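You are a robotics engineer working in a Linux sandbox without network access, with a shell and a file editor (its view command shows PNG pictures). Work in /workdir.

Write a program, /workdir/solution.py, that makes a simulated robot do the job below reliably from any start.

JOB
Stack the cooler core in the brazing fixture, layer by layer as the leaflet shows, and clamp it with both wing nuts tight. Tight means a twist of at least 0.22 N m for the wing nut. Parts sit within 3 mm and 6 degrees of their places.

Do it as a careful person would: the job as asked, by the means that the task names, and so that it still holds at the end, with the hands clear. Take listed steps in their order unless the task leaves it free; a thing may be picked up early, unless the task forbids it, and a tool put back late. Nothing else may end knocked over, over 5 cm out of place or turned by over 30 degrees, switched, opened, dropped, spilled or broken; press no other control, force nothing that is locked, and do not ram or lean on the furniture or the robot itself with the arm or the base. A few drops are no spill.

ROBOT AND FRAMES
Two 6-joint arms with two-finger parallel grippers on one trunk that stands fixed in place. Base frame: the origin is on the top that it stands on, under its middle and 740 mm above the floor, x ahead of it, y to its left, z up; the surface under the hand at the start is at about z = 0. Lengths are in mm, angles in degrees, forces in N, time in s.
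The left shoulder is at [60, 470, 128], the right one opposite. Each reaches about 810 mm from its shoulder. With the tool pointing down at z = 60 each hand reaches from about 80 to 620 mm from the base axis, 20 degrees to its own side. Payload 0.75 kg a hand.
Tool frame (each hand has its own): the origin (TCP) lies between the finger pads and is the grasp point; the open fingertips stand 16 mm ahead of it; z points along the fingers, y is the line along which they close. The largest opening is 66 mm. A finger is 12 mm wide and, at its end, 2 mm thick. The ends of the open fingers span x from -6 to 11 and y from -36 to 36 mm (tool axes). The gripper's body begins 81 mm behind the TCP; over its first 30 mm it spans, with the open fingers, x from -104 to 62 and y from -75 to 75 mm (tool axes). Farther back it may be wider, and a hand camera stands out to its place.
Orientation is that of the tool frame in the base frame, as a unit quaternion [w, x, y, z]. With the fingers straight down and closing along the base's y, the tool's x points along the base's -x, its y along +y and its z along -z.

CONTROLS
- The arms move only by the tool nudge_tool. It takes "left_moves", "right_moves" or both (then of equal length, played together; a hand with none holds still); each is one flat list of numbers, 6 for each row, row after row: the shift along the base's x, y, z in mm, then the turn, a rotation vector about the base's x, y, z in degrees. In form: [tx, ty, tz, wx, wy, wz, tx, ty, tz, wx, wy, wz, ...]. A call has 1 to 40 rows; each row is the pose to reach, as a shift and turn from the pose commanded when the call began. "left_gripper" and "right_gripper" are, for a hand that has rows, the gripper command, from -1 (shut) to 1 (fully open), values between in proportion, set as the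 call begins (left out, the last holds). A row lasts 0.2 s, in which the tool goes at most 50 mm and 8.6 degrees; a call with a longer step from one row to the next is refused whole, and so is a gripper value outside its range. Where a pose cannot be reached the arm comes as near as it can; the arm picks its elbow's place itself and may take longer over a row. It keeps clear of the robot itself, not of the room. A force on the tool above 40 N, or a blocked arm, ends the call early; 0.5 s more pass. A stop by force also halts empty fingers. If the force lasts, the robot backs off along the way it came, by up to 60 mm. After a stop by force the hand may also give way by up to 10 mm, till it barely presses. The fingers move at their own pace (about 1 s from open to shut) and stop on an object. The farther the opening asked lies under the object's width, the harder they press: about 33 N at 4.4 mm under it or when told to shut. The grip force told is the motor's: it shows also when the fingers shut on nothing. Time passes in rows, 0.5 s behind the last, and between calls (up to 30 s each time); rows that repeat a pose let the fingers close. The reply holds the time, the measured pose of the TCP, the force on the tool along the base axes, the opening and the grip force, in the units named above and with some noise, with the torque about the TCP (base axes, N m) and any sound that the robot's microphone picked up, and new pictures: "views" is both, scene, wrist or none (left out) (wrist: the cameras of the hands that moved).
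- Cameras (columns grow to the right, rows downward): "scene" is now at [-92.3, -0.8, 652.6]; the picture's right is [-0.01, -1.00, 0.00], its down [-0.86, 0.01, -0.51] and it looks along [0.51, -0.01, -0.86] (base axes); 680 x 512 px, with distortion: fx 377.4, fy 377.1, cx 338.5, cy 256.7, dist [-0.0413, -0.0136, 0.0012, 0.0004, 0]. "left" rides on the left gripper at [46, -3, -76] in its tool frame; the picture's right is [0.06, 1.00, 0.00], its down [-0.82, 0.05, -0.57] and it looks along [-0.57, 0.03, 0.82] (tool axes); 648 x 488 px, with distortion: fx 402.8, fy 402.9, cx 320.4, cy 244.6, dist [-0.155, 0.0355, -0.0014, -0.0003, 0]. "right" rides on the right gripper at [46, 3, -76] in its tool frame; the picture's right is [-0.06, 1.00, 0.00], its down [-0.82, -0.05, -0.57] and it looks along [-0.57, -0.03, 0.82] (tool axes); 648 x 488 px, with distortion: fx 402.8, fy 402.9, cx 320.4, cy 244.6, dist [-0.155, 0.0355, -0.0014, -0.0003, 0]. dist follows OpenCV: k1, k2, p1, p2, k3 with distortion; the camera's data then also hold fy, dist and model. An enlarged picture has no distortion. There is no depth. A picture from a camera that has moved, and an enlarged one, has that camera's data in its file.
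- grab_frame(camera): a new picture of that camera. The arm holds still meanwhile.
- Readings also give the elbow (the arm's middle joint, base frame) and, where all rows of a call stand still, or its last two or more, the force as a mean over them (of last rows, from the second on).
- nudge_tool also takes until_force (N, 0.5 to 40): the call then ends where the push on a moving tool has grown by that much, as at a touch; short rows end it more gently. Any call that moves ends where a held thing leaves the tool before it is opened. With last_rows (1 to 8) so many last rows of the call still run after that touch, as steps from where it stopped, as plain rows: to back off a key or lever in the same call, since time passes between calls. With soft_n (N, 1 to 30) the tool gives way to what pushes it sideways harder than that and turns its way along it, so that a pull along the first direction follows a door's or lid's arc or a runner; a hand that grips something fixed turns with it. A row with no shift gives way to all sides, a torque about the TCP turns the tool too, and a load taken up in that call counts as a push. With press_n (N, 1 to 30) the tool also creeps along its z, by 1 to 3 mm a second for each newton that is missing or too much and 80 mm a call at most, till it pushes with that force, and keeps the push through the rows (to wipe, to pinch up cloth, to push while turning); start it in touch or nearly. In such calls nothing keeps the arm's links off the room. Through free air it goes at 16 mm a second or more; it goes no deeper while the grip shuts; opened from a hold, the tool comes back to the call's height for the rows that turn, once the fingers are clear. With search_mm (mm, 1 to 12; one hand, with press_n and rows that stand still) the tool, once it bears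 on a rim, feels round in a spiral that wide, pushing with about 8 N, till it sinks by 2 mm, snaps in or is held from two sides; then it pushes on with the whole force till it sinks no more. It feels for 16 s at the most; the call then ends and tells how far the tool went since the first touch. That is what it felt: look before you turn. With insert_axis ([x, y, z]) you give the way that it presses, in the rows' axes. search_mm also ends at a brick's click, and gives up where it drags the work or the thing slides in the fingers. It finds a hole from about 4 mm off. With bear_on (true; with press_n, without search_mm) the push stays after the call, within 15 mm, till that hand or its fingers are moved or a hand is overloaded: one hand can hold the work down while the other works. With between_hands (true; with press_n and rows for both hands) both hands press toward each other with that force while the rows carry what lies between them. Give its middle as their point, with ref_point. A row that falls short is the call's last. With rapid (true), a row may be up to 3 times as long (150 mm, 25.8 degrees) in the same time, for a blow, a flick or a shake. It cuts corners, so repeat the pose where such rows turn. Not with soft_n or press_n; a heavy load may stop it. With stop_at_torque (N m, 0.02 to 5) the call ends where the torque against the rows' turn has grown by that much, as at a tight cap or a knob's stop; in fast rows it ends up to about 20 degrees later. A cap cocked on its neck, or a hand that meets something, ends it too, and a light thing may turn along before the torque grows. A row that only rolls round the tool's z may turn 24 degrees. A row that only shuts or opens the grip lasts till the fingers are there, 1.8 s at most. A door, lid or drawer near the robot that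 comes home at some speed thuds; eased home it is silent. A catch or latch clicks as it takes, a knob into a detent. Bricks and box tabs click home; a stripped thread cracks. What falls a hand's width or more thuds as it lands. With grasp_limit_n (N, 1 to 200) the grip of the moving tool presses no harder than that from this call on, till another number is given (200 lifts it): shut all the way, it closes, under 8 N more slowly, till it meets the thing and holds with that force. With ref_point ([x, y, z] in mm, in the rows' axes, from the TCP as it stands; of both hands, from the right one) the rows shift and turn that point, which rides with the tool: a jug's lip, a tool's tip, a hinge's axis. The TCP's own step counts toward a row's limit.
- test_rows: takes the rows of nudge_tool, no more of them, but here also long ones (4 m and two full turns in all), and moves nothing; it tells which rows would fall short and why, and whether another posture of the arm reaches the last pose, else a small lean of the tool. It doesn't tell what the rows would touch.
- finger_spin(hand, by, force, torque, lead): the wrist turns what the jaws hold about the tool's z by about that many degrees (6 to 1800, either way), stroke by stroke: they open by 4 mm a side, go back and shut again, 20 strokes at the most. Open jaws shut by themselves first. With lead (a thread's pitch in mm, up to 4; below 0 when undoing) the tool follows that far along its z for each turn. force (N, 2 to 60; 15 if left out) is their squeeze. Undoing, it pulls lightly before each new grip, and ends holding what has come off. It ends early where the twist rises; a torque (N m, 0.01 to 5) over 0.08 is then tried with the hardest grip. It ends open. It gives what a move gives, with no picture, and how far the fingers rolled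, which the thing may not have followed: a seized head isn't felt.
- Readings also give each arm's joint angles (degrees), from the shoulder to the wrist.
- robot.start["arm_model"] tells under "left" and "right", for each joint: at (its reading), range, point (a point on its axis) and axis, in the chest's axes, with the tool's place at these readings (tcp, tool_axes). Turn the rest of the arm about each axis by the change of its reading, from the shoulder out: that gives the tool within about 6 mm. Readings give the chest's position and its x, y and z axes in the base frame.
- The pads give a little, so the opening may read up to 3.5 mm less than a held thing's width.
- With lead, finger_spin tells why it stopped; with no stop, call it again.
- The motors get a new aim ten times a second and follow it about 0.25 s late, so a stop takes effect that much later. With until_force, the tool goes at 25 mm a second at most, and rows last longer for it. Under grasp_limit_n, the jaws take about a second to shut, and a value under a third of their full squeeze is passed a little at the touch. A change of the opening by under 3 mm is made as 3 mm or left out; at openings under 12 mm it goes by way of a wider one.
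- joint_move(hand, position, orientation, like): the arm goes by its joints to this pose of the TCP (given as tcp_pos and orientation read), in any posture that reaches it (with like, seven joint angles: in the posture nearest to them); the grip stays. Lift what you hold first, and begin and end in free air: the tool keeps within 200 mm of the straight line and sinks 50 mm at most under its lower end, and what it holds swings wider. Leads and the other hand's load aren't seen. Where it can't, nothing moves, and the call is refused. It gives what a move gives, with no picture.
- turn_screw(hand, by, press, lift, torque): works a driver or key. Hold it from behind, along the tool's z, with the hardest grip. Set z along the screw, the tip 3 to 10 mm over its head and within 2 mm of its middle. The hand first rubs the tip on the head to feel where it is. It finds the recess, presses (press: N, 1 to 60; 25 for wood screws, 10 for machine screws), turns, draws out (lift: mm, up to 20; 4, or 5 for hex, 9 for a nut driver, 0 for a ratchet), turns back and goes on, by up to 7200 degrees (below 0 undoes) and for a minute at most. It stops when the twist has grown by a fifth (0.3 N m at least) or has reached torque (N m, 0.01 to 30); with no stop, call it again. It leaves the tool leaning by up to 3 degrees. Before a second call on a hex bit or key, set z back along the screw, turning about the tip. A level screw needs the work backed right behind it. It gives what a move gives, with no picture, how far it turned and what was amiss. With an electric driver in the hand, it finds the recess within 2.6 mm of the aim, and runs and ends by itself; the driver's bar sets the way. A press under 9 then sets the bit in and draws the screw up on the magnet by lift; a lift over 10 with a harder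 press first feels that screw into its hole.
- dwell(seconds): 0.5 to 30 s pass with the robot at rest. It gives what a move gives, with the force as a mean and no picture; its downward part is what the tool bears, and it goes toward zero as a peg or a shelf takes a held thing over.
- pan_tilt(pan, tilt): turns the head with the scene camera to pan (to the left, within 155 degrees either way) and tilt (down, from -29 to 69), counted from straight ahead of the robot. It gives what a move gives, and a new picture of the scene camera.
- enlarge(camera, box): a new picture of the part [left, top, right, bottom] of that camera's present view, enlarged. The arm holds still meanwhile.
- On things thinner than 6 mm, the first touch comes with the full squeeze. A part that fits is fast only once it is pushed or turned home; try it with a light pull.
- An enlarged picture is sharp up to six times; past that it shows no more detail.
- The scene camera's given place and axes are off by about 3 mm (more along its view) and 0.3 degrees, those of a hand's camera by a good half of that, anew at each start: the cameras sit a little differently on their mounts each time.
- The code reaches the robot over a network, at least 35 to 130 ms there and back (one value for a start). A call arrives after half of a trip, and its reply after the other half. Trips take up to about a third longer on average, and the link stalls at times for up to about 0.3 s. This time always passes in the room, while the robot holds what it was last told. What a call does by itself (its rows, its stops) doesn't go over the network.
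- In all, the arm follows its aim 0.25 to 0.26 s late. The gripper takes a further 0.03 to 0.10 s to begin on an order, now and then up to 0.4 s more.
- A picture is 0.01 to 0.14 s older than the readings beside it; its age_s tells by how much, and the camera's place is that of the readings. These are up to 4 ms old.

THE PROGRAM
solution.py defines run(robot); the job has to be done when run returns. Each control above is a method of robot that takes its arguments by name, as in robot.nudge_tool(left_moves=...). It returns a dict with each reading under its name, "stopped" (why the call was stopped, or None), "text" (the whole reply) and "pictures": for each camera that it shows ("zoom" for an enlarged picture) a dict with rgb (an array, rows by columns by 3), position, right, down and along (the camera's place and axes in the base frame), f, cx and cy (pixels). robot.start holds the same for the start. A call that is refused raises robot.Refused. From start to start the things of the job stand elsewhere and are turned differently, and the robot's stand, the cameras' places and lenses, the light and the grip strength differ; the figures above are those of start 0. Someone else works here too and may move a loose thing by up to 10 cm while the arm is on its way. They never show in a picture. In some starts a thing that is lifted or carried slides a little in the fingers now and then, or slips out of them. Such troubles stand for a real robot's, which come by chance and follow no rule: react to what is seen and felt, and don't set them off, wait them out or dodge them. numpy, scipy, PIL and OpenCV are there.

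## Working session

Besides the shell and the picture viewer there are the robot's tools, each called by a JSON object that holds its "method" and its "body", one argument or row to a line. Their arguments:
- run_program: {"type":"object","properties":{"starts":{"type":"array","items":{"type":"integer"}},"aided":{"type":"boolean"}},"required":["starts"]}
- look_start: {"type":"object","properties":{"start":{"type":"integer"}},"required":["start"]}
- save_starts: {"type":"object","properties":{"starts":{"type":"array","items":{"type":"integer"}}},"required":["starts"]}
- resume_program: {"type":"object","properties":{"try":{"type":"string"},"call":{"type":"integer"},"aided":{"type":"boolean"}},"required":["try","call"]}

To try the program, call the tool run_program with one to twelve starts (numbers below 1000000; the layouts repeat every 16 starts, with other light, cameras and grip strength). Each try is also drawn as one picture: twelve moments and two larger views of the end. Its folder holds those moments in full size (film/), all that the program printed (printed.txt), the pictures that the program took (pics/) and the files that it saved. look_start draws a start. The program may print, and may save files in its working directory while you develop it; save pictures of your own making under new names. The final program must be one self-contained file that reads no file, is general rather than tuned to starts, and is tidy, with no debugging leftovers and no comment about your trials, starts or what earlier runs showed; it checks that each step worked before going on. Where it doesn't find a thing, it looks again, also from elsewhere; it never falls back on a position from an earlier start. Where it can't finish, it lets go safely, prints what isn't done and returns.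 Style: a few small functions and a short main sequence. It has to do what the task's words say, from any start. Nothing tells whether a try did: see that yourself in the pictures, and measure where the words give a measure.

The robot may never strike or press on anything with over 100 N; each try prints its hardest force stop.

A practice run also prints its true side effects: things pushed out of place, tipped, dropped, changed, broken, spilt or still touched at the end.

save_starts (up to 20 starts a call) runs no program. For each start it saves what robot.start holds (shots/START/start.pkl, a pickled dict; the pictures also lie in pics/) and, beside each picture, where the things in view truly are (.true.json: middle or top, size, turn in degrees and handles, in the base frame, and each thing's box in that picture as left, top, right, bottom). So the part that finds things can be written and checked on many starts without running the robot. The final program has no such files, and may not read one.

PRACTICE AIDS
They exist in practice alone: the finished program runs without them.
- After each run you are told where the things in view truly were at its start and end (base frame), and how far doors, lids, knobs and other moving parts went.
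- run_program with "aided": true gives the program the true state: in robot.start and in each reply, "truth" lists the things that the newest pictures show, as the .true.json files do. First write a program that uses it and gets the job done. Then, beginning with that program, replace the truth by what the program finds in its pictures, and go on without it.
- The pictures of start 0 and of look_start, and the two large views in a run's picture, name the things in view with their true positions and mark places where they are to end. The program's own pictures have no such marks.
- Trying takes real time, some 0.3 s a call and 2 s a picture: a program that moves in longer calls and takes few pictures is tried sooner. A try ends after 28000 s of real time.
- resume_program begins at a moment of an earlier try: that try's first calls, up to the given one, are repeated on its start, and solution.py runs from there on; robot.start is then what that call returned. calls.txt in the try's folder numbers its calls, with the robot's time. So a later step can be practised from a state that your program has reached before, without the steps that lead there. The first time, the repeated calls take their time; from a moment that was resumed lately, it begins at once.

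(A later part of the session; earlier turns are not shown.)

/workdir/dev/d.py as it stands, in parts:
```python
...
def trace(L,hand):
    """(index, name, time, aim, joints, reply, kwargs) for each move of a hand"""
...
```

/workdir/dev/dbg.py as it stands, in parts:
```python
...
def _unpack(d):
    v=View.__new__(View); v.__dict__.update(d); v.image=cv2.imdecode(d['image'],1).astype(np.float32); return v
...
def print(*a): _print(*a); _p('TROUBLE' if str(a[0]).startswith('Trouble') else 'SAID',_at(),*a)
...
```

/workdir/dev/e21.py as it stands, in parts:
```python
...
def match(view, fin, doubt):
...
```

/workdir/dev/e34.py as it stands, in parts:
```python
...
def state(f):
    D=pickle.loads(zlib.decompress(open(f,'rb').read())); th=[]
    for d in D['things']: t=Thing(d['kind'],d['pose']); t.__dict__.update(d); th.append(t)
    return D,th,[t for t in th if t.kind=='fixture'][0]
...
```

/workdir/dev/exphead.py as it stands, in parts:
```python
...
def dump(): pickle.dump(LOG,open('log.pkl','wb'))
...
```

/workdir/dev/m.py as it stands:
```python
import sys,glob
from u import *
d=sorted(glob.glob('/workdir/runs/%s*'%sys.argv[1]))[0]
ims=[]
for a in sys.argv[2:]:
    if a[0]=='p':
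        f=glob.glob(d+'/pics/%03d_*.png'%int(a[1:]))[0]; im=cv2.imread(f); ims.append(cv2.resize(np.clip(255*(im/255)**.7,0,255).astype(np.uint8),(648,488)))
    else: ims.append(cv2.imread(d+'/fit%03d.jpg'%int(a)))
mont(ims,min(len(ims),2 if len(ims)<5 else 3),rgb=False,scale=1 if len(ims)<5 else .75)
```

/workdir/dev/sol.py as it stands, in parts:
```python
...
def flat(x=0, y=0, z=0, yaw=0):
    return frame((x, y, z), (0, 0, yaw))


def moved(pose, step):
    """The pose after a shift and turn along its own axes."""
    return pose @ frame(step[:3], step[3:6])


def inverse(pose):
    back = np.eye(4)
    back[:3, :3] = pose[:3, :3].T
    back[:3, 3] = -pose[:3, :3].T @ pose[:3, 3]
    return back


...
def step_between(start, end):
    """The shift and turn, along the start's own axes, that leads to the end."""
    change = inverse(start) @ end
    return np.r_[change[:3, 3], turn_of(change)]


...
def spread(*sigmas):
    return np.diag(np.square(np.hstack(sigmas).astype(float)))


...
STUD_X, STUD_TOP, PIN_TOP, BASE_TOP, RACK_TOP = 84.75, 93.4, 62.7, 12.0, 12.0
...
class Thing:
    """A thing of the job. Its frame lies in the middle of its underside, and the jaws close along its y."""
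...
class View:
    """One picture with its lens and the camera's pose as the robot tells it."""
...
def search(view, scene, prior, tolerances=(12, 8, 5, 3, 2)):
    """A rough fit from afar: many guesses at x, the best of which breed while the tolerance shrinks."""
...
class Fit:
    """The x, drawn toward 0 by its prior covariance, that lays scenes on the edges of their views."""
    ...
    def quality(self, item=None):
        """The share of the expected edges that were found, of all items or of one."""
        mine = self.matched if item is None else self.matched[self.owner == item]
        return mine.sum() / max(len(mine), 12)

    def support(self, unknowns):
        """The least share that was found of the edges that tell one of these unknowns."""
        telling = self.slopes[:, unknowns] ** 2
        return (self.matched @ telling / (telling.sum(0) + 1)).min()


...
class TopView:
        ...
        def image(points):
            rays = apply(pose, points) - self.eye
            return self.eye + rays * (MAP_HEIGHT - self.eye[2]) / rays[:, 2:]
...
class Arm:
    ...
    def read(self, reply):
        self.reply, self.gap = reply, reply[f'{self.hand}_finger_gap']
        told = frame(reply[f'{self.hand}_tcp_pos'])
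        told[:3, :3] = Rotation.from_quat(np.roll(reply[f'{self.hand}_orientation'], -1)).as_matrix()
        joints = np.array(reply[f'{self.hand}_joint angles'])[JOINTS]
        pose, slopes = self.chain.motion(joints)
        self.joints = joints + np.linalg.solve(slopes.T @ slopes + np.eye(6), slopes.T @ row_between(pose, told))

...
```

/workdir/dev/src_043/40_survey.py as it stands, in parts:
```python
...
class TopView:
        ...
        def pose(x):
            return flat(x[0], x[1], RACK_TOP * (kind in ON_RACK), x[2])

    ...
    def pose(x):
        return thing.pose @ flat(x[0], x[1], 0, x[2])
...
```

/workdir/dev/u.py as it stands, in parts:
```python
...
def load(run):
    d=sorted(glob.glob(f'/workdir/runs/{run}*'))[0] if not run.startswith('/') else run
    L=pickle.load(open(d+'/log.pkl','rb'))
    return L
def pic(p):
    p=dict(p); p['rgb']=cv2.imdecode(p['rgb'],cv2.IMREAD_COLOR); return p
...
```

View /workdir/v.png

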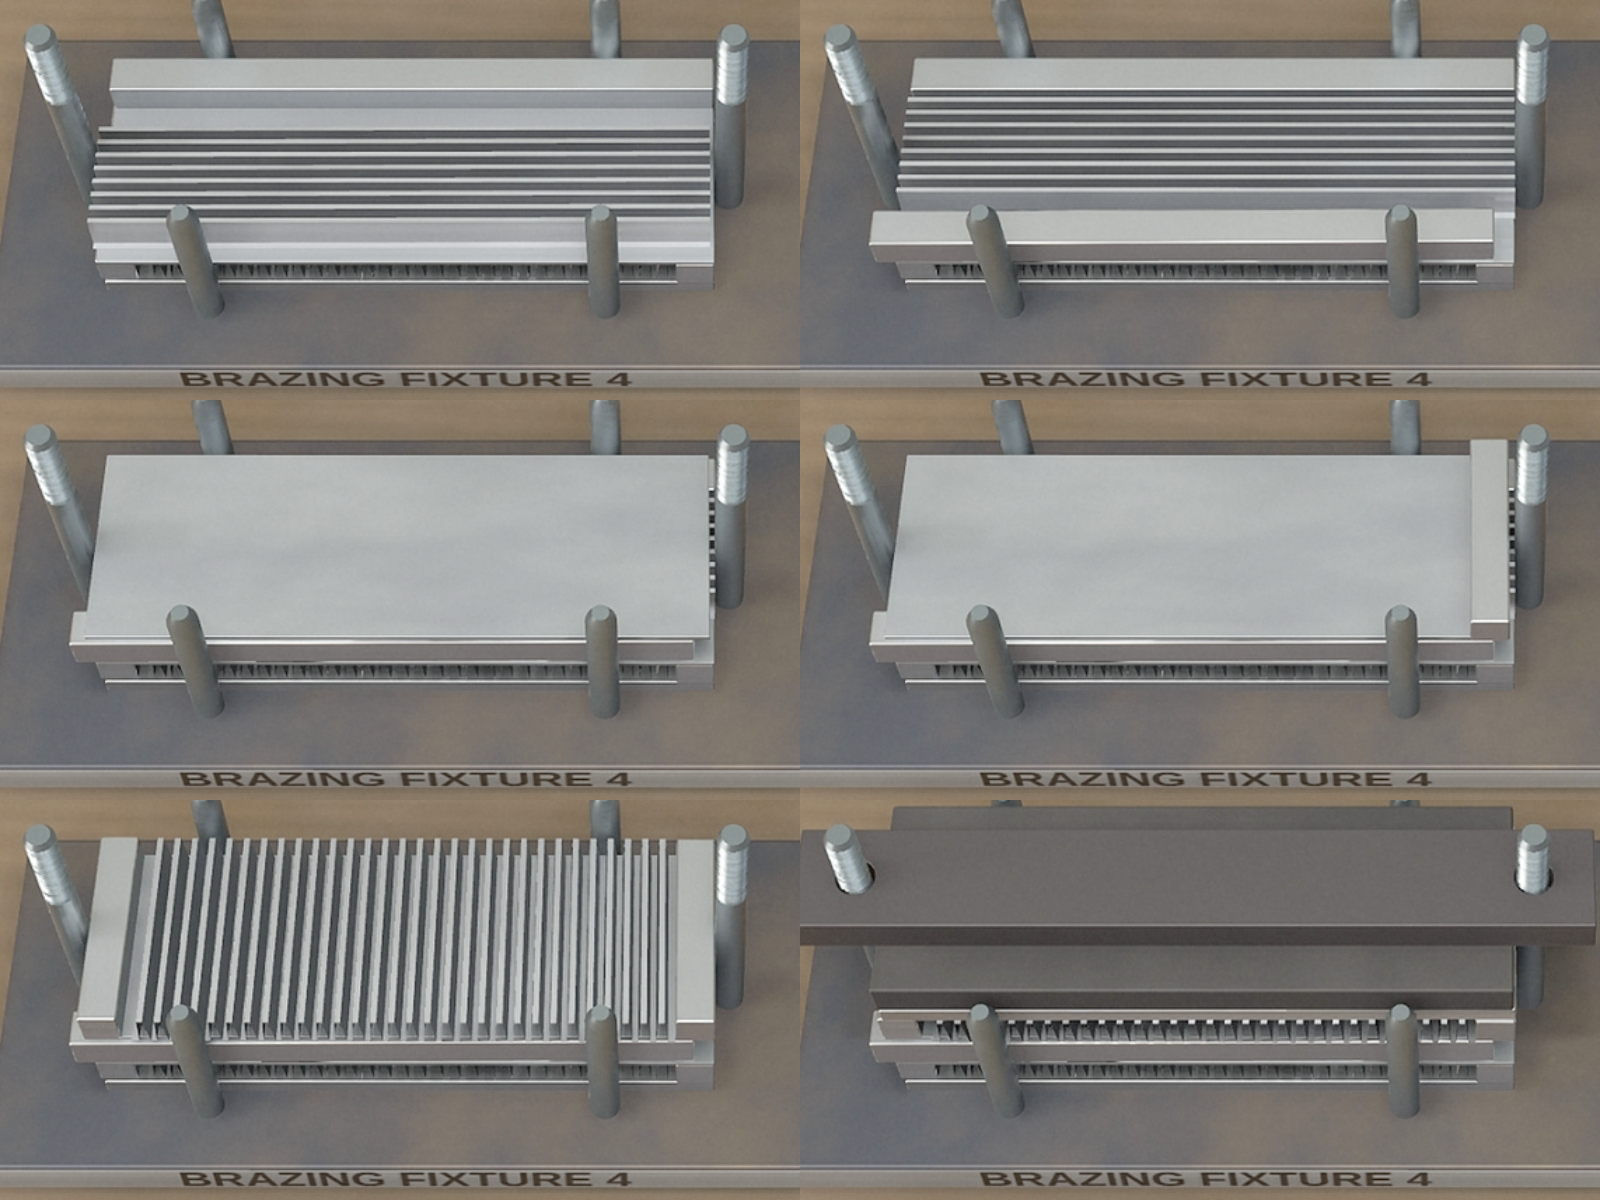

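View /workdir/v2.png

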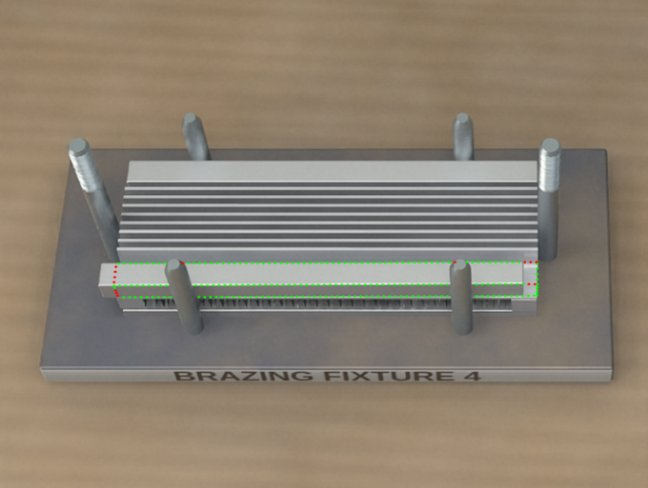

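```bash
cd /workdir/dev; cat e34.py | head -20; cat > e46.py <<'EOF'
from d import *
from e34 import state,_unpack
import multiprocessing as mp
np.set_printoptions(precision=2,suppress=True,linewidth=220)
cv2.setNumThreads(1)
def cases(run):
    out=[]; prev=0
    for f in sorted(glob.glob(run+'/state_*.z'),key=lambda f:int(f.split('_')[-1][:-2])):
        if not any(k in f for k in('narrowfin','thinsheet')): continue
        D,th,fx=state(f); st=[t for t in th if t.stacked]
        if len(st) in(6,8) and len(st)!=prev:
            t=[t for t in st if t.kind=='long bar' and step_between(fx.pose,t.pose)[1]*(7-len(st))>0][0]
            v=_unpack(D['before'][1]); v.open[:]=1; v.image=v.image.astype(np.uint8); out.append((run[-12:],len(st),t,[o for o in st if o is not t]+[fx],v,fx))
        prev=len(st)
    return out
if __name__=='__main__':
    C=[c for p in('045','043','039','035') for run in sorted(glob.glob('/workdir/runs/%s_*'%p)) for c in cases(run)]
    pickle.dump(C,open('/tmp/long.pkl','wb')); print(len(C))
EOF
python3 e46.py; cat > e47.py <<'EOF'
from d import *
import multiprocessing as mp
np.set_printoptions(precision=2,suppress=True,linewidth=220)
cv2.setNumThreads(1)
C=pickle.load(open('/tmp/long.pkl','rb'))
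def one(i):
    run,n,t,scr,v,fx=C[i]; v.image=v.image.astype(np.float32)
    back=inverse(v.pose); S=[(o.shape,back@o.pose,0) for o in scr]; d=spread(5,2,1,1,1,1.5)
    scene=lambda x:[(t.shape,back@moved(t.pose,x),1),*S]
    g=search(v,scene,d)
    f0=max((Fit([(v,scene)],d,g) for g in (g,None)),key=Fit.quality)
    F=[Fit([(v,scene)],d,np.r_[x,f0.x[1:]]) for x in np.arange(-9,9.1,1.5)]
    F.sort(key=lambda f:-f.support([0])); out=[]
    for f in F:
        if all(abs(f.x[0]-o.x[0])>1.2 for o in out): out.append(f)
    return run,n,[(f.x[0],f.quality(),f.support([0])) for f in [f0]+out[:3]],g[0]
if __name__=='__main__':
    for run,n,F,g in mp.Pool(2).map(one,range(len(C))):
        if abs(F[0][0]-F[1][0])>.7 or F[1][2]-F[2][2]<.25: print(run,n,'search %.1f'%g,' | '.join('%5.1f q%.2f s%.2f'%f for f in F))
EOF
time python3 e47.py
```

```text
from d import *
import zlib,re
exec(open('dbg.py').read().split('def _unpack')[1].join(['def _unpack','']).split('def _save')[0])
def state(f):
    D=pickle.loads(zlib.decompress(open(f,'rb').read())); th=[]
    for d in D['things']: t=Thing(d['kind'],d['pose']); t.__dict__.update(d); th.append(t)
    return D,th,[t for t in th if t.kind=='fixture'][0]
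if __name__=='__main__':
  rows=[]
  for run in sorted(glob.glob('/workdir/runs/035_start*')):
    done=set()
    for f in sorted(glob.glob(run+'/state_shortbar_*.z'),key=lambda f:int(f.split('_')[-1][:-2])):
        D,th,fx=state(f); st=[t for t in th if t.stacked]
        if len(st) not in(3,11) or len(st) in done: continue
        done.add(len(st)); v=_unpack(D['before'][1]); v.open[:]=1; z=17 if len(st)==3 else 40
        xs,ys=np.meshgrid(np.arange(-85,85,1/6),np.arange(-6,6,1/2))
        im=v.colours(v.pixels(apply(inverse(v.pose)@fx.pose,np.dstack([xs,ys-12,0*xs+z+10])))); im=np.clip(255*(im/255)**.8,0,255).astype(np.uint8)
        im=np.hstack([im[:,:250],im[:,-250:]]); im=cv2.resize(im,None,fx=2,fy=1.3); cv2.putText(im,run[-3:],(0,14),0,.5,(255,0,0),1)
        for x in (-69.5+1,69.5+1): c=int((x+85)*12) if x<0 else int(1000-(85-x)*12); im[:8,c]=(255,0,0)
        rows.append(im)
88
045_start243 8 search 1.1   0.8 q0.95 s0.59 |  -4.4 q0.99 s0.99 |   0.8 q0.95 s0.59 |   4.2 q0.91 s0.34
045_start250 8 search -0.1   0.5 q0.96 s0.63 |  -4.0 q0.99 s0.98 |   0.6 q0.96 s0.64 |  -0.6 q0.96 s0.59
043_start226 6 search -2.0  -0.0 q0.72 s0.38 |  -1.7 q0.78 s0.99 |   0.0 q0.73 s0.41 |  -3.1 q0.72 s0.32
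039_start222 8 search -0.7  -0.8 q0.98 s0.91 |  -0.8 q0.98 s0.91 |   0.8 q0.94 s0.68 |   2.6 q0.91 s0.33
035_start217 8 search -0.5  -0.6 q0.99 s0.87 |  -0.5 q0.99 s0.93 |  -1.7 q0.98 s0.71 |   2.7 q0.93 s0.26
real	0m23.670s
user	0m44.510s
sys	0m1.260s
```

```bash
cd /workdir/dev; python3 m.py 045_start243 93 94; cp ../v.png ../v2.png; python3 m.py 045_start250 82 83; python3 -c "
import cv2,numpy as np
cv2.imwrite('/workdir/v.png',np.vstack([cv2.imread('/workdir/v2.png'),cv2.imread('/workdir/v.png')]))"; grep -h "check_aim/head" ../runs/045_*/trace.txt ../runs/043_*/trace.txt | awk '{k=$5" "$6; s=$10; if(s<0.7) print}' | cut -c1-110
```

```text
  fin 53 @211 check_aim/head wide fin True [-2.3  0.4  0.   0.   0.  -0.5]
  fin 54 @216 check_aim/head wide fin True [0.4 0.4 0.  0.  0.  0. ]
  fit 66 @290 check_aim/head thin sheet q 0.77/157 s 0.66 x [-0.3  0.2  0.  -0.1  0.  -0. ]
  fin 79 @387 check_aim/head narrow fin True [-1.3  0.6 -0.   0.   0.   0. ]
  fin 80 @389 check_aim/head narrow fin True [0.3 0.3 0.  0.  0.  0. ]
  fit 87 @436 check_aim/head long bar q 0.96/120 s 0.67 x [-0.8  0.2  2.2 -0.   1.2 -0. ]
  fin 104 @536 check_aim/head wide fin True [-1.5 -0.   0.   0.   0.   0. ]
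  fin 105 @540 check_aim/head wide fin True [ 0.   0.   0.  -0.   0.   0.5]
  fin 52 @171 check_aim/head wide fin True [-0.8 -1.9  0.   0.   0.   0. ]
  fin 76 @337 check_aim/head narrow fin True [-0.3 -0.6  0.   0.   0.   0. ]
  fin 100 @489 check_aim/head wide fin True [-0.3 -2.7  0.  -0.  -0.   1. ]
  fin 54 @206 check_aim/head wide fin True [1.5 7.2 0.  0.  0.  0. ]
  fin 55 @211 check_aim/head wide fin True [-0.1  7.2  0.   0.   0.   1. ]
  fin 79 @366 check_aim/head narrow fin True [-1.  0.  0.  0.  0.  0.]
  fin 80 @368 check_aim/head narrow fin True [-1.  -0.6  0.   0.   0.   0. ]
  fin 81 @373 check_aim/head narrow fin True [ 0.3 -0.3  0.   0.   0.   0. ]
  fin 106 @551 check_aim/head wide fin True [-0.4 -3.   0.   0.   0.   0. ]
  fin 51 @176 check_aim/head wide fin True [-1.5 -0.8  0.   0.   0.   0. ]
  fin 52 @178 check_aim/head wide fin True [ 0.  -0.8  0.   0.   0.   0. ]
  fin 86 @382 check_aim/head narrow fin True [-2.6 -0.  -0.   0.   0.   0. ]
  fin 87 @384 check_aim/head narrow fin True [0. 0. 0. 0. 0. 0.]
  fit 94 @426 check_aim/head long bar q 0.91/114 s 0.58 x [-1.2 -0.1 -1.  -0.  -1.7  0.1]
  fit 100 @463 check_aim/head thin sheet q 0.77/162 s 0.65 x [ 0.1 -0.6 -0.2 -0.1  0.  -0. ]
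  fin 111 @532 check_aim/head wide fin True [-1.5  0.4 -0.   0.   0.   0. ]
  fin 112 @535 check_aim/head wide fin True [ 0.   0.4  0.   0.  -0.  -0.5]
  fin 50 @180 check_aim/head wide fin True [-0.8 -0.4  0.   0.   0.  -0.5]
  fit 62 @252 check_aim/head thin sheet q 0.77/166 s 0.67 x [-0.2  1.1  0.5 -0.4  0.1 -0. ]
  fin 74 @325 check_aim/head narrow fin True [ 1.  -1.   0.   0.  -0.  -0.5]
  fin 99 @473 check_aim/head wide fin True [-0.4 -0.4  0.  -0.   0.  -1. ]
  fin 52 @284 check_aim/head wide fin True [-0.4  0.4  0.   0.   0.  -0.5]
  fin 78 @436 check_aim/head narrow fin True [ 0.6 -0.3  0.   0.   0.   0. ]
  fin 102 @567 check_aim/head wide fin True [ 0.  -0.4  0.   0.   0.   0.5]
  fin 52 @292 check_aim/head wide fin True [-0.8 -0.   0.  -0.   0.   0.5]
  fit 66 @370 check_aim/head thin sheet q 0.76/161 s 0.65 x [-1.2  1.  -0.   0.1 -0.4  0.1]
  fin 79 @445 check_aim/head narrow fin True [-0.3 -0.3  0.   0.   0.   0. ]
  fit 91 @538 check_aim/head thin sheet q 0.77/160 s 0.66 x [-1.4  0.9  0.  -0.  -0.3  0. ]
  fin 123 @1352 check_aim/head wide fin True [-1.1 -0.   0.  -0.  -0.   0.5]
  fin 124 @1357 check_aim/head wide fin True [ 0.   0.   0.  -0.  -0.   0.5]
  fit 39 @102 check_aim/head thick plate q 0.88/144 s 0.62 x [-1.4  1.3  0.8 -0.3 -0.  -0.1]
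  fin 50 @165 check_aim/head wide fin True [-0.8 -0.8  0.  -0.  -0.   0.5]
  fin 79 @345 check_aim/head narrow fin True [0.3 0.6 0.  0.  0.  0. ]
  fit 88 @391 check_aim/head long bar q 0.84/116 s 0.68 x [-0.9 -0.1  1.1 -0.   0.8 -0.1]
  fit 94 @428 check_aim/head thin sheet q 0.79/159 s 0.69 x [-0.9  1.1  0.3  0.  -0.2  0. ]
  fit 96 @434 check_aim/head thin sheet q 0.76/156 s 0.67 x [-0.8  1.   0.5  0.1 -0.1  0. ]
  fin 108 @507 check_aim/head wide fin True [-1.9 -0.8  0.   0.   0.   1. ]
  fin 109 @509 check_aim/head wide fin True [ 0.  -0.8  0.  -0.  -0.   0.5]
  fin 50 @167 check_aim/head wide fin True [-1.5 -3.8  0.   0.   0.   0. ]
  fin 51 @171 check_aim/head wide fin True [ 0.4 -4.2  0.   0.   0.   0. ]
  fin 76 @352 check_aim/head narrow fin True [-1.6 -2.3  0.   0.  -0.   0.5]
  fin 77 @357 check_aim/head narrow fin True [ 0.  -2.3  0.  -0.  -0.   0.5]
  fit 84 @401 check_aim/head long bar q 0.94/118 s 0.69 x [-2.2  0.5  2.2 -0.2  0.5 -0.1]
  fin 108 @518 check_aim/head wide fin True [-1.1 -0.4  0.   0.   0.   0. ]
  fin 49 @169 check_aim/head wide fin True [-0.8 -0.4  0.   0.   0.   0.5]
  fin 73 @303 check_aim/head narrow fin True [-0.  -0.6  0.   0.   0.   0. ]
  fin 96 @438 check_aim/head wide fin True [-1.9  6.8  0.   0.   0.   0. ]
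  fin 51 @180 check_aim/head wide fin True [-1.1 -0.  -0.  -0.   0.   0.5]
  fin 52 @185 check_aim/head wide fin True [-0.4 -0.4  0.   0.   0.   0. ]
  fin 77 @334 check_aim/head narrow fin True [-0.6  0.6  0.   0.   0.   0. ]
  fit 83 @384 check_aim/head long bar q 0.92/117 s 0.49 x [-0.2  1.4  2.3 -0.1  1.  -0. ]
  fin 99 @500 check_aim/head wide fin True [-0.8  0.   0.   0.   0.   0. ]
  fin 52 @198 check_aim/head wide fin True [ 0.8 -2.3  0.   0.  -0.   1. ]
  fin 88 @410 check_aim/head narrow fin True [-0.3  0.6  0.   0.   0.   0. ]
  fin 113 @565 check_aim/head wide fin True [ 0.  -1.5  0.   0.   0.   0.5]
  fin 42 @212 check_aim/head wide fin True [-0.  -0.8  0.   0.  -0.  -0.5]
  fin 66 @352 check_aim/head narrow fin True [ 1.  -0.6  0.   0.   0.   0. ]
  fin 89 @501 check_aim/head wide fin True [-0.4  0.   0.  -0.  -0.  -0.5]
  fit 28 @102 check_aim/head thick plate q 0.88/164 s 0.61 x [-1.   0.7  0.4 -0.4 -0.  -0. ]
  fin 40 @176 check_aim/head wide fin True [-2.3 -0.4  0.   0.   0.   0. ]
  fin 41 @181 check_aim/head wide fin True [-0.  -0.4 -0.  -0.  -0.  -0.5]
  fin 66 @340 check_aim/head narrow fin True [-1.6  0.3  0.   0.   0.   0. ]
  fin 67 @345 check_aim/head narrow fin True [0. 0. 0. 0. 0. 0.]
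  fin 91 @485 check_aim/head wide fin True [-0.8 -0.   0.   0.   0.   0. ]
  fin 38 @199 check_aim/head wide fin True [-0.8  0.   0.   0.   0.   0. ]
  fin 62 @344 check_aim/head narrow fin True [-1.3  0.   0.   0.   0.   0. ]
  fin 87 @617 check_aim/head wide fin True [0.  0.8 0.  0.  0.  0. ]
  fin 41 @206 check_aim/head wide fin True [-1.5 -2.7  0.   0.   0.   0. ]
  fin 42 @208 check_aim/head wide fin True [ 0.4 -2.7  0.   0.   0.   0. ]
  fin 67 @351 check_aim/head narrow fin True [-0.6 -0.6  0.   0.   0.   0. ]
  fin 92 @534 check_aim/head wide fin True [-1.5 -1.2  0.   0.   0.   0.5]
  fin 40 @162 check_aim/head wide fin True [-0.1 -3.8  0.  -0.  -0.  -1. ]
  fin 65 @301 check_aim/head narrow fin True [-0.6 -0.3  0.   0.   0.   0. ]
  fin 91 @539 check_aim/head wide fin True [-0.  -4.9  0.   0.  -0.  -0.5]
  fin 42 @312 check_aim/head wide fin True [-1.1  0.4  0.  -0.  -0.  -0.5]
  fin 43 @316 check_aim/head wide fin True [ 0.   0.4  0.  -0.   0.  -0.5]
  fin 69 @453 check_aim/head narrow fin True [-0.6  0.6 -0.   0.   0.   0. ]
  fin 122 @953 check_aim/head wide fin True [ 0.4 -0.   0.   0.   0.   0. ]
  fin 42 @292 check_aim/head wide fin True [-1.9 -0.4  0.   0.  -0.   0.5]
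  fin 43 @295 check_aim/head wide fin True [ 0.  -1.9  0.   0.   0.   0. ]
  fin 65 @435 check_aim/head narrow fin True [-0.6  0.   0.   0.   0.   0. ]
  fin 95 @1180 check_aim/head wide fin True [-1.5 -0.8  0.   0.   0.   0. ]
  fin 96 @1185 check_aim/head wide fin True [-0.  -0.8  0.   0.   0.  -0.5]
  fin 42 @182 check_aim/head wide fin True [13.7 -0.4  0.   0.   0.   0. ]
  fin 43 @187 check_aim/head wide fin True [ 4.6 -0.3  0.   0.   0.   0.5]
  fin 44 @192 check_aim/head wide fin True [-0.4 -0.4 -0.   0.   0.   0. ]
  fin 68 @332 check_aim/head narrow fin True [ 1.  -0.3 -0.   0.   0.   0. ]
  fin 69 @334 check_aim/head narrow fin True [-0.3 -0.3  0.   0.   0.   0. ]
  fin 95 @491 check_aim/head wide fin True [-1.1 -0.4  0.   0.   0.   0. ]
```

View /workdir/v.png

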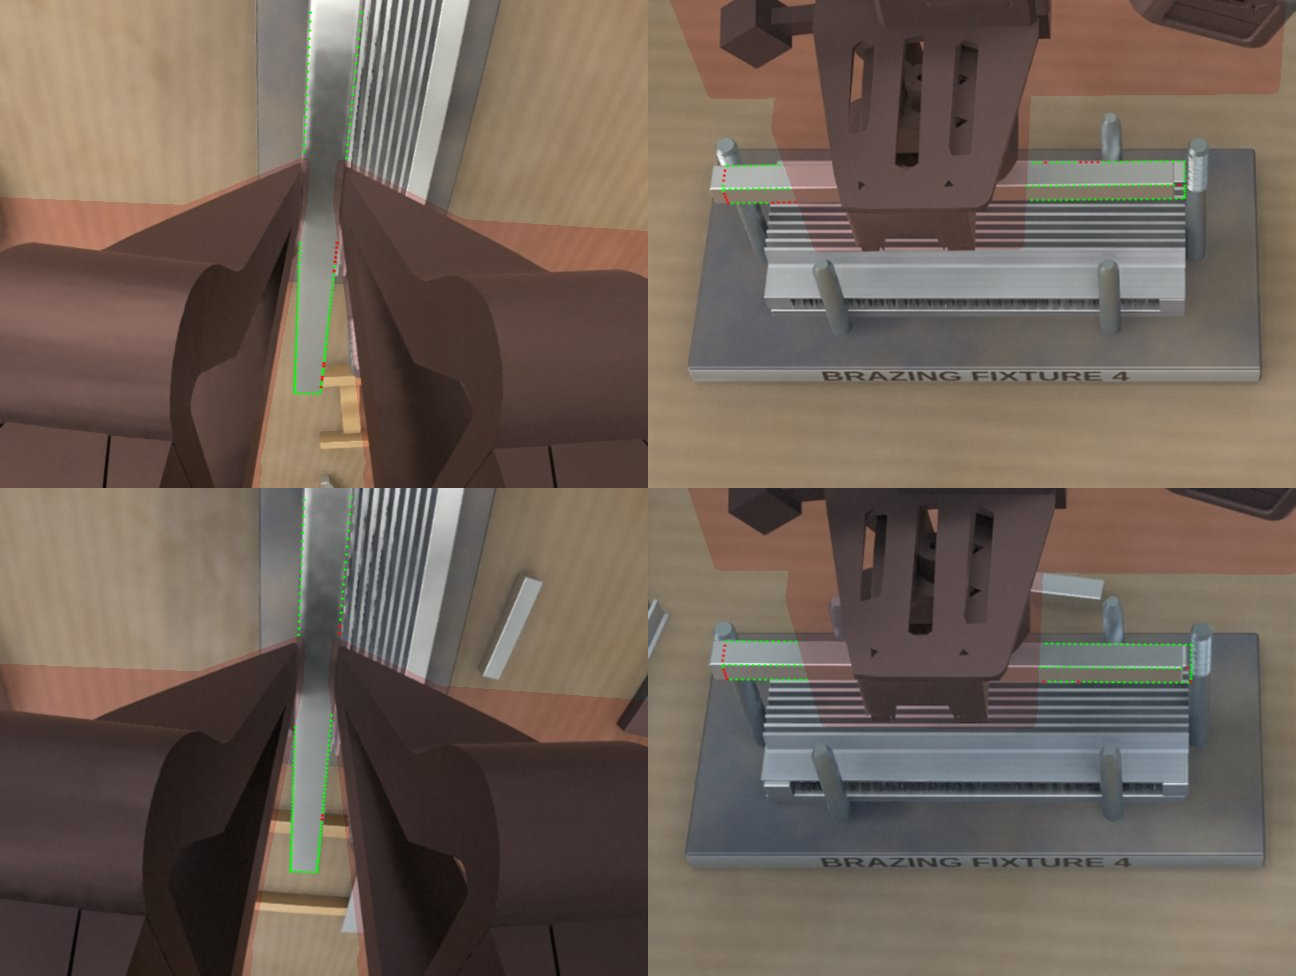

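```bash
cd /workdir/dev; sed -n '/^class Head/,/^class TopView/p' ../src/40_survey.py; cat > e48.py <<'EOF'
from d import *
from e34 import state
import re,multiprocessing as mp
np.set_printoptions(precision=2,suppress=True,linewidth=220)
cv2.setNumThreads(1)
def cases(run):
    L=load(run[-12:]); T=open(run+'/trace.txt').read().split('\n'); out=[]
    S=sorted(glob.glob(run+'/state_*.z'),key=lambda f:int(f.split('_')[-1][:-2]))
    for i,l in enumerate(T):
        m=re.match(r'  fit (\d+) @(\d+) check_aim/head (.*) q (\S+)/\d+ s (\S+)',l)
        if not m: continue
        nxt=[x for x in T[i+1:i+8] if 'check_' in x or 'lower' in x or 'TROUBLE' in x]
        if not nxt or 'lower' not in nxt[0]: continue
        c=int(m[2]); D,th,fx=state([f for f in S if int(f.split('_')[-1][:-2])<=c][-1])
        v=View(pic(L[c][2]['pictures']['zoom'])); v.pose=D['corr']@v.pose
        n=sum(t.stacked for t in th); y={5:21.5,7:-21.2}.get(n,0)
        t=Thing(m[3],fx.pose@flat(0,y,STUD_TOP+1)); back=inverse(v.pose); d=spread(4,2,2.5,1,1,1)
        scene=lambda x:[(t.shape,back@moved(t.pose,x),1)]
        f0=max((Fit([(v,scene)],d,g) for g in (search(v,scene,d),None)),key=Fit.quality)
        F=[Fit([(v,scene)],d,np.r_[x,f0.x[1:]]) for x in np.arange(-7.5,7.6,1.5)]
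        f=max(F,key=lambda f:f.quality()+f.support([0])); tr=[x[:70] for x in T[i+1:i+9] if 'TROUBLE' in x]
        out.append((run[-12:],int(m[1]),m[3],n,float(m[5]),f0.x[0],f.x,f.support([0]),tr))
    return out
if __name__=='__main__':
    R=[r for c in mp.Pool(2).map(cases,[r for p in('045','043') for r in sorted(glob.glob('/workdir/runs/%s_*'%p))]) for r in c]
    for k in sorted({r[2] for r in R}): print(k,np.percentile([r[6][0] for r in R if r[2]==k],[0,10,50,90,100]))
    for r in R:
        if abs(r[6][0])>1.6 or r[8]: print(*r[:5],'%.1f'%r[5],r[6][:3],'s %.2f'%r[7],r[8])
EOF
time python3 e48.py
```

```text
class Head:
    """The scene camera. It keeps one aim, so that all its pictures share one error."""

    TILES = [(left, top, left + 240, top + 181) for top in (108, 282) for left in (10, 220, 430)]

    def __init__(self, robot):
        self.robot, self.correction = robot, np.eye(4)
        self.whole = View(robot.pan_tilt(pan=0, tilt=58)['pictures']['scene'])

    def enlarged(self, box):
        view = View(self.robot.enlarge(camera='scene', box=[int(edge) for edge in box])['pictures']['zoom'])
        view.pose = self.correction @ view.pose
        return view

    def picture(self):
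        view = View(self.robot.grab_frame(camera='scene')['pictures']['scene'])
        view.pose = self.correction @ view.pose
        return view

    def tiles(self):
        return [self.enlarged(box) for box in self.TILES]

    def close_up(self, points):
        pixels = self.whole.pixels(apply(inverse(self.correction @ self.whole.pose), points))
        half = self.whole.size * max((np.ptp(pixels, axis=0) / self.whole.size).max() + 0.02, 1 / 6) / 2
        middle = np.clip((pixels.min(0) + pixels.max(0)) / 2, half, self.whole.size - half)
        return self.enlarged([*(middle - half), *(middle + half)])

    def level(self, views, things):
        """Corrects the camera's height and lean, and the views', so that the big things have their known sizes."""
        things = [thing for thing in things if 'fin' not in thing.kind and thing.size[0] > 100]
        eye = views[0].pose[:3, 3]

        def poses(x):
            error = frame(eye) @ frame((0, 0, x[0]), (x[1], x[2], 0)) @ frame(-eye)
            places = []
            for thing, (dx, dy, dz, turn) in zip(things, x[3:].reshape(-1, 4)):
                seen, ray = apply(error, thing.pose[:3, 3]), error[:3, :3] @ (thing.pose[:3, 3] - eye)
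                middle = seen + ray * (thing.pose[2, 3] + dz - seen[2]) / ray[2]
                places.append(flat(*(middle + (dx, dy, 0)), yaw_of(thing.pose) + turn))
            return inverse(error), places
        prior = spread(6, 0.4, 0.4, *[(2, 2, 3 if thing.kind in ON_RACK else 0.1, 2) for thing in things])
        self.correction = inverse(poses(Fit(head_shots(views, things, poses), prior).x)[0])
        for view in views:
            view.pose = self.correction @ view.pose
graphite block [-0.82 -0.7  -0.13  0.88  1.34]
long bar [-6.01 -1.18  0.17  7.11  7.47]
pressure bar [-0.95 -0.86 -0.19  0.29  0.54]
thick plate [-2.01 -1.35 -0.53  0.34  0.92]
thin sheet [-2.43 -1.63 -0.21  0.68  1.08]
045_start240 87 long bar 7 0.67 4.2 [ 4.32 -6.77 -6.8 ] s 0.58 []
045_start241 90 thin sheet 8 0.93 -1.7 [-1.7   3.89  4.98] s 0.50 []
045_start241 114 thick plate 12 0.95 -2.0 [-2.01  3.79  4.44] s 0.54 []
045_start242 87 long bar 7 0.99 -0.9 [-1.86 -8.26 -6.11] s 0.71 []
045_start243 94 long bar 7 0.58 5.6 [ 5.64 -5.26 -2.91] s 0.69 []
045_start243 101 thin sheet 8 0.86 0.1 [-2.24  4.37  6.01] s 0.51 []
045_start244 82 long bar 7 1.0 4.2 [ 7.44 -5.12 -4.91] s 0.67 []
045_start245 86 long bar 7 0.99 -1.0 [-4.28 -3.9  -3.01] s 0.68 []
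045_start246 85 long bar 7 0.74 4.4 [ 7.26 -4.35 -4.55] s 0.64 []
045_start247 39 thick plate 0 0.62 -1.9 [-1.92  2.65  3.96] s 1.00 []
045_start247 88 long bar 7 0.68 6.9 [ 6.89 -7.96 -6.38] s 0.88 []
045_start247 96 thin sheet 8 0.67 -1.6 [-1.63  1.73  8.8 ] s 1.00 []
045_start248 124 thick plate 12 1.0 -1.6 [-1.67  4.69  3.94] s 0.51 ['TROUBLE @621 t1198 Trouble: the thick plate does not lie in its place.']
045_start249 79 long bar 7 0.98 3.6 [ 3.64 -3.84 -4.61] s 0.66 []
045_start250 83 long bar 7 0.49 7.5 [ 7.47 -6.7  -6.32] s 0.66 []
045_start251 77 thin sheet 4 0.9 -0.1 [-2.18  4.18  3.83] s 0.51 []
045_start251 103 thin sheet 8 0.91 -2.4 [-2.43  3.91  5.45] s 0.52 []
043_start212 73 long bar 7 0.99 5.7 [ 7.12 -9.06 -6.35] s 0.90 []
043_start221 69 long bar 7 0.93 6.3 [ 7.32 -9.2  -7.45] s 0.84 []
043_start226 72 long bar 7 0.99 -6.0 [-6.01 -4.64 -4.79] s 0.55 []
043_start226 103 thick plate 12 0.99 -0.8 [-0.83  2.29  6.63] s 0.97 ['TROUBLE @636 t1148 Trouble: the thick plate does not lie in its place.']
043_start229 75 long bar 7 0.96 -0.6 [-0.25 -3.37 -3.77] s 0.64 ['TROUBLE @499 t805 Trouble: the left hand met something 6 mm too early.']
043_start229 82 long bar 7 0.89 0.2 [-3.19 -4.01 -3.33] s 0.56 ['TROUBLE @566 t940 Trouble: the left hand met something 7 mm too early.']
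043_start229 93 long bar 7 0.97 -0.5 [-0.45 -3.23 -3.43] s 0.74 ['TROUBLE @698 t1228 Trouble: the right hand met something 5 mm too earl']
043_start230 72 long bar 7 0.99 7.1 [ 7.06 -8.73 -7.24] s 0.88 []
043_start230 110 thick plate 12 1.0 -0.4 [-0.35  2.41  8.06] s 0.94 ['TROUBLE @1296 t1344 Trouble: the thick plate does not lie in its place']
043_start231 75 long bar 7 0.98 4.0 [ 4.13 -4.28 -5.25] s 0.75 []
real	0m44.417s
user	1m24.262s
sys	0m2.300s
```

```bash
cd /workdir/dev; sed -i 's/flat(0,y,STUD_TOP+1)/flat(0,y,STUD_TOP+5-min(GRIPS[m[3]][0],0))/; s/d=spread(4,2,2.5,1,1,1)/d=spread(3,.7,1,.5,.7,.5)/' e48.py; time python3 e48.py
```

```text
graphite block [-0.97 -0.57 -0.03  0.99  1.04]
long bar [-4.29 -0.77  0.22  1.12  8.26]
pressure bar [-0.97 -0.73 -0.15  0.35  0.58]
thick plate [-1.94 -1.05 -0.41  0.61  2.82]
thin sheet [-1.43 -0.78 -0.1   0.83  1.77]
045_start240 42 thick plate 0 1.0 2.6 [ 2.82 -2.2  -2.55] s 0.64 []
045_start240 66 thin sheet 4 0.66 0.7 [ 1.62 -0.73 -1.46] s 0.72 []
045_start243 94 long bar 7 0.58 -4.3 [-4.29  0.01  0.21] s 0.99 []
045_start246 85 long bar 7 0.74 1.0 [ 1.64 -0.28 -0.04] s 0.82 []
045_start246 96 thin sheet 8 0.84 0.8 [ 1.77 -1.48 -2.6 ] s 0.70 []
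045_start247 39 thick plate 0 0.62 -0.9 [-1.94 -0.04 -0.42] s 0.64 []
045_start248 124 thick plate 12 1.0 -0.6 [-0.55  1.01  1.15] s 1.00 ['TROUBLE @621 t1198 Trouble: the thick plate does not lie in its place.']
045_start250 83 long bar 7 0.49 -2.3 [-2.29  1.3   1.67] s 0.61 []
043_start226 72 long bar 7 0.99 0.1 [ 8.26 -0.18 -0.23] s 0.56 []
043_start226 103 thick plate 12 0.99 -0.8 [-0.79  0.89  0.22] s 1.00 ['TROUBLE @636 t1148 Trouble: the thick plate does not lie in its place.']
043_start229 75 long bar 7 0.96 0.2 [0.22 0.33 0.41] s 0.96 ['TROUBLE @499 t805 Trouble: the left hand met something 6 mm too early.']
043_start229 82 long bar 7 0.89 0.7 [0.68 0.21 0.14] s 0.87 ['TROUBLE @566 t940 Trouble: the left hand met something 7 mm too early.']
043_start229 93 long bar 7 0.97 -0.4 [-0.36  0.39  0.65] s 0.99 ['TROUBLE @698 t1228 Trouble: the right hand met something 5 mm too earl']
043_start230 110 thick plate 12 1.0 -0.1 [-0.04  1.04  1.67] s 1.00 ['TROUBLE @1296 t1344 Trouble: the thick plate does not lie in its place']
real	0m41.205s
user	1m18.587s
sys	0m1.996s
```

```bash
cd /workdir/runs; grep -B4 -A14 "does not lie" 045_start246/trace.txt | grep -v "trim\|take_bear" | cut -c1-140 | head -60; echo; grep -B12 -A14 "does not lie" 045_start248/trace.txt | grep -v "trim\|take_bear" | cut -c1-140
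```

```text
  lower z42 [ 0.6 -1.6 -1.1 -0.4  0.   0. ] @630
  fit 103 @643 stack_part/head short bar q 0.70/49 s 0.65 x [ 2.1 -0.7 -0.1  0.2  0.1 -1.2]
TROUBLE @643 t998 Trouble: the short bar does not lie in its place.
  hunt short bar [259.2  -8.8  44.9] ypr [-90.4   0.    0. ] @645 t998
  hunt short bar [260.   -0.5  45.1] ypr [-89.8   1.3   0.7] @652 t1018
  fit 104 @652 track_down q 0.99/188 s 0.99 x [ 0.1 -0.   0.1 -0.  -0.  -0.1]
  tracked short bar [259.9  -0.6  45.2] ypr [-89.9   1.3   0.7] @652 t1018
survey @663 t1038 missing []
== short bar @663 t1038
 take left short bar [260.   -0.5  40.2] yaw 90 hold [-3.   0.   1.5] lean 0 cost 0.1  to [259.4  -6.6  43.9] @663 t1038
  lower z72 [-0.2 -0.9  0.6 -0.2  0.1  0.2] @667
  fit 106 @668 look_at/hand short bar q 0.83/77 s 0.41 x [-9.   1.6 -0.3 -0.  -0.  -0.3]
  lower z71 [ 0.2 -0.9  2.1  0.1 -0.   0. ] @669
  fit 107 @670 look_at/hand short bar q 0.80/73 s 0.55 x [-0.3 -2.2 -0.   0.  -0.  -0. ]
  top 49.7
  lower z41 [-0.2  0.9  0.4  0.1  0.  -0. ] @672
--
  lower z43 [-0.8  2.3  0.3  0.5  0.1  0.2] @685
  fit 111 @698 stack_part/head short bar q 0.47/79 s 0.44 x [ 1.7 -0.3 -0.1 -0.2 -0.   0.2]
TROUBLE @698 t1100 Trouble: the short bar does not lie in its place.
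  hunt short bar [258.9  -8.8  45. ] ypr [-90.3   0.    0. ] @700 t1100
  hunt short bar [258.   -1.5  45.3] ypr [-95.2   0.1   0.9] @707 t1119
  fit 112 @707 track_down q 0.98/191 s 0.94 x [-0.  -0.1  0.1 -0.   0.   0.2]
  tracked short bar [257.9  -1.5  45.3] ypr [-95.    0.1   0.9] @707 t1119
survey @718 t1139 missing []
== short bar @718 t1139
 take right short bar [258.   -1.5  40.3] yaw -95 hold [3.  0.  1.5] lean 0 cost 0.1  to [259.4  -6.6  43.9] @718 t1139
  lower z72 [ 0.1 -0.1 -1.9  0.1  0.   0. ] @722
  fit 114 @723 look_at/hand short bar q 0.88/90 s 0.86 x [ 0.1 -0.8 -0.1  0.   0.   0.1]
  top 50.4
  lower z42 [ 0.7  0.6 -0.4  0.1  0.   0.1] @725
 took gap 52.8 force 25.9 @726 t1157

  fit 121 @596 check_grip/hand thick plate q 1.00/146 s 0.98 x [-0.  -1.3 -0.9  0.2 -0.3  0.1]
  fit 122 @597 check_aim/head thick plate q 1.00/158 s 1.00 x [-0.1  1.1  0.9 -0.3  0.3 -0.1]
  fit 123 @602 check_grip/hand thick plate q 0.99/147 s 0.98 x [ 0.3 -1.  -0.6  0.3  0.   0. ]
  fit 124 @603 check_aim/head thick plate q 1.00/158 s 1.00 x [-0.4  1.   0.7 -0.3  0.1 -0. ]
  lower z62 [ 0.4 -0.6  2.  -0.1 -0.   0. ] @606
  lower z60 [ 0.1  0.6  0.5  0.1  0.  -0. ] @607
  lower z57 [ 0.3 -1.   1.8 -0.   0.1 -0. ] @608
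  lower z51 [ 0.8  0.5  2.5  0.2 -0.3 -0. ] @611
  fit 125 @621 stack_part/head thick plate q 0.90/238 s 0.52 x [-0.4  0.3  9.3 -1.6  5.8 -0.2]
TROUBLE @621 t1198 Trouble: the thick plate does not lie in its place.
  hunt thick plate [266.2  25.6  52.3] ypr [86.2  0.   0. ] @623 t1198
  hunt thick plate [259.9  19.4  61.6] ypr [90.2 -7.1  0.6] @630 t1217
  fit 126 @630 track_down q 0.90/570 s 0.87 x [-0.1  0.1 -0.7 -0.3  0.4 -0. ]
  tracked thick plate [259.8  19.3  60.9] ypr [90.2 -6.7  0.3] @630 t1217
survey @641 t1239 missing []
== thick plate @641 t1239
 take left thick plate [259.8  19.6  58.4] yaw 90 hold [ 0.   0.  -4.5] lean 0 cost 0.0  to [259.1  18.2  58.3] @641 t1239
  lower z84 [ 0.2  1.4 -0.1 -0.   0.1  0.2] @645
  fit 128 @646 look_at/hand thick plate q 1.00/132 s 0.99 x [ 0.3 -0.2 -0.3  0.2 -0.1  0.1]
  top 63.1
  lower z54 [ 0.6 -0.5 -0.6  0.2  0.  -0. ] @648
 took gap 53.4 force 19.8 @649 t1257
```

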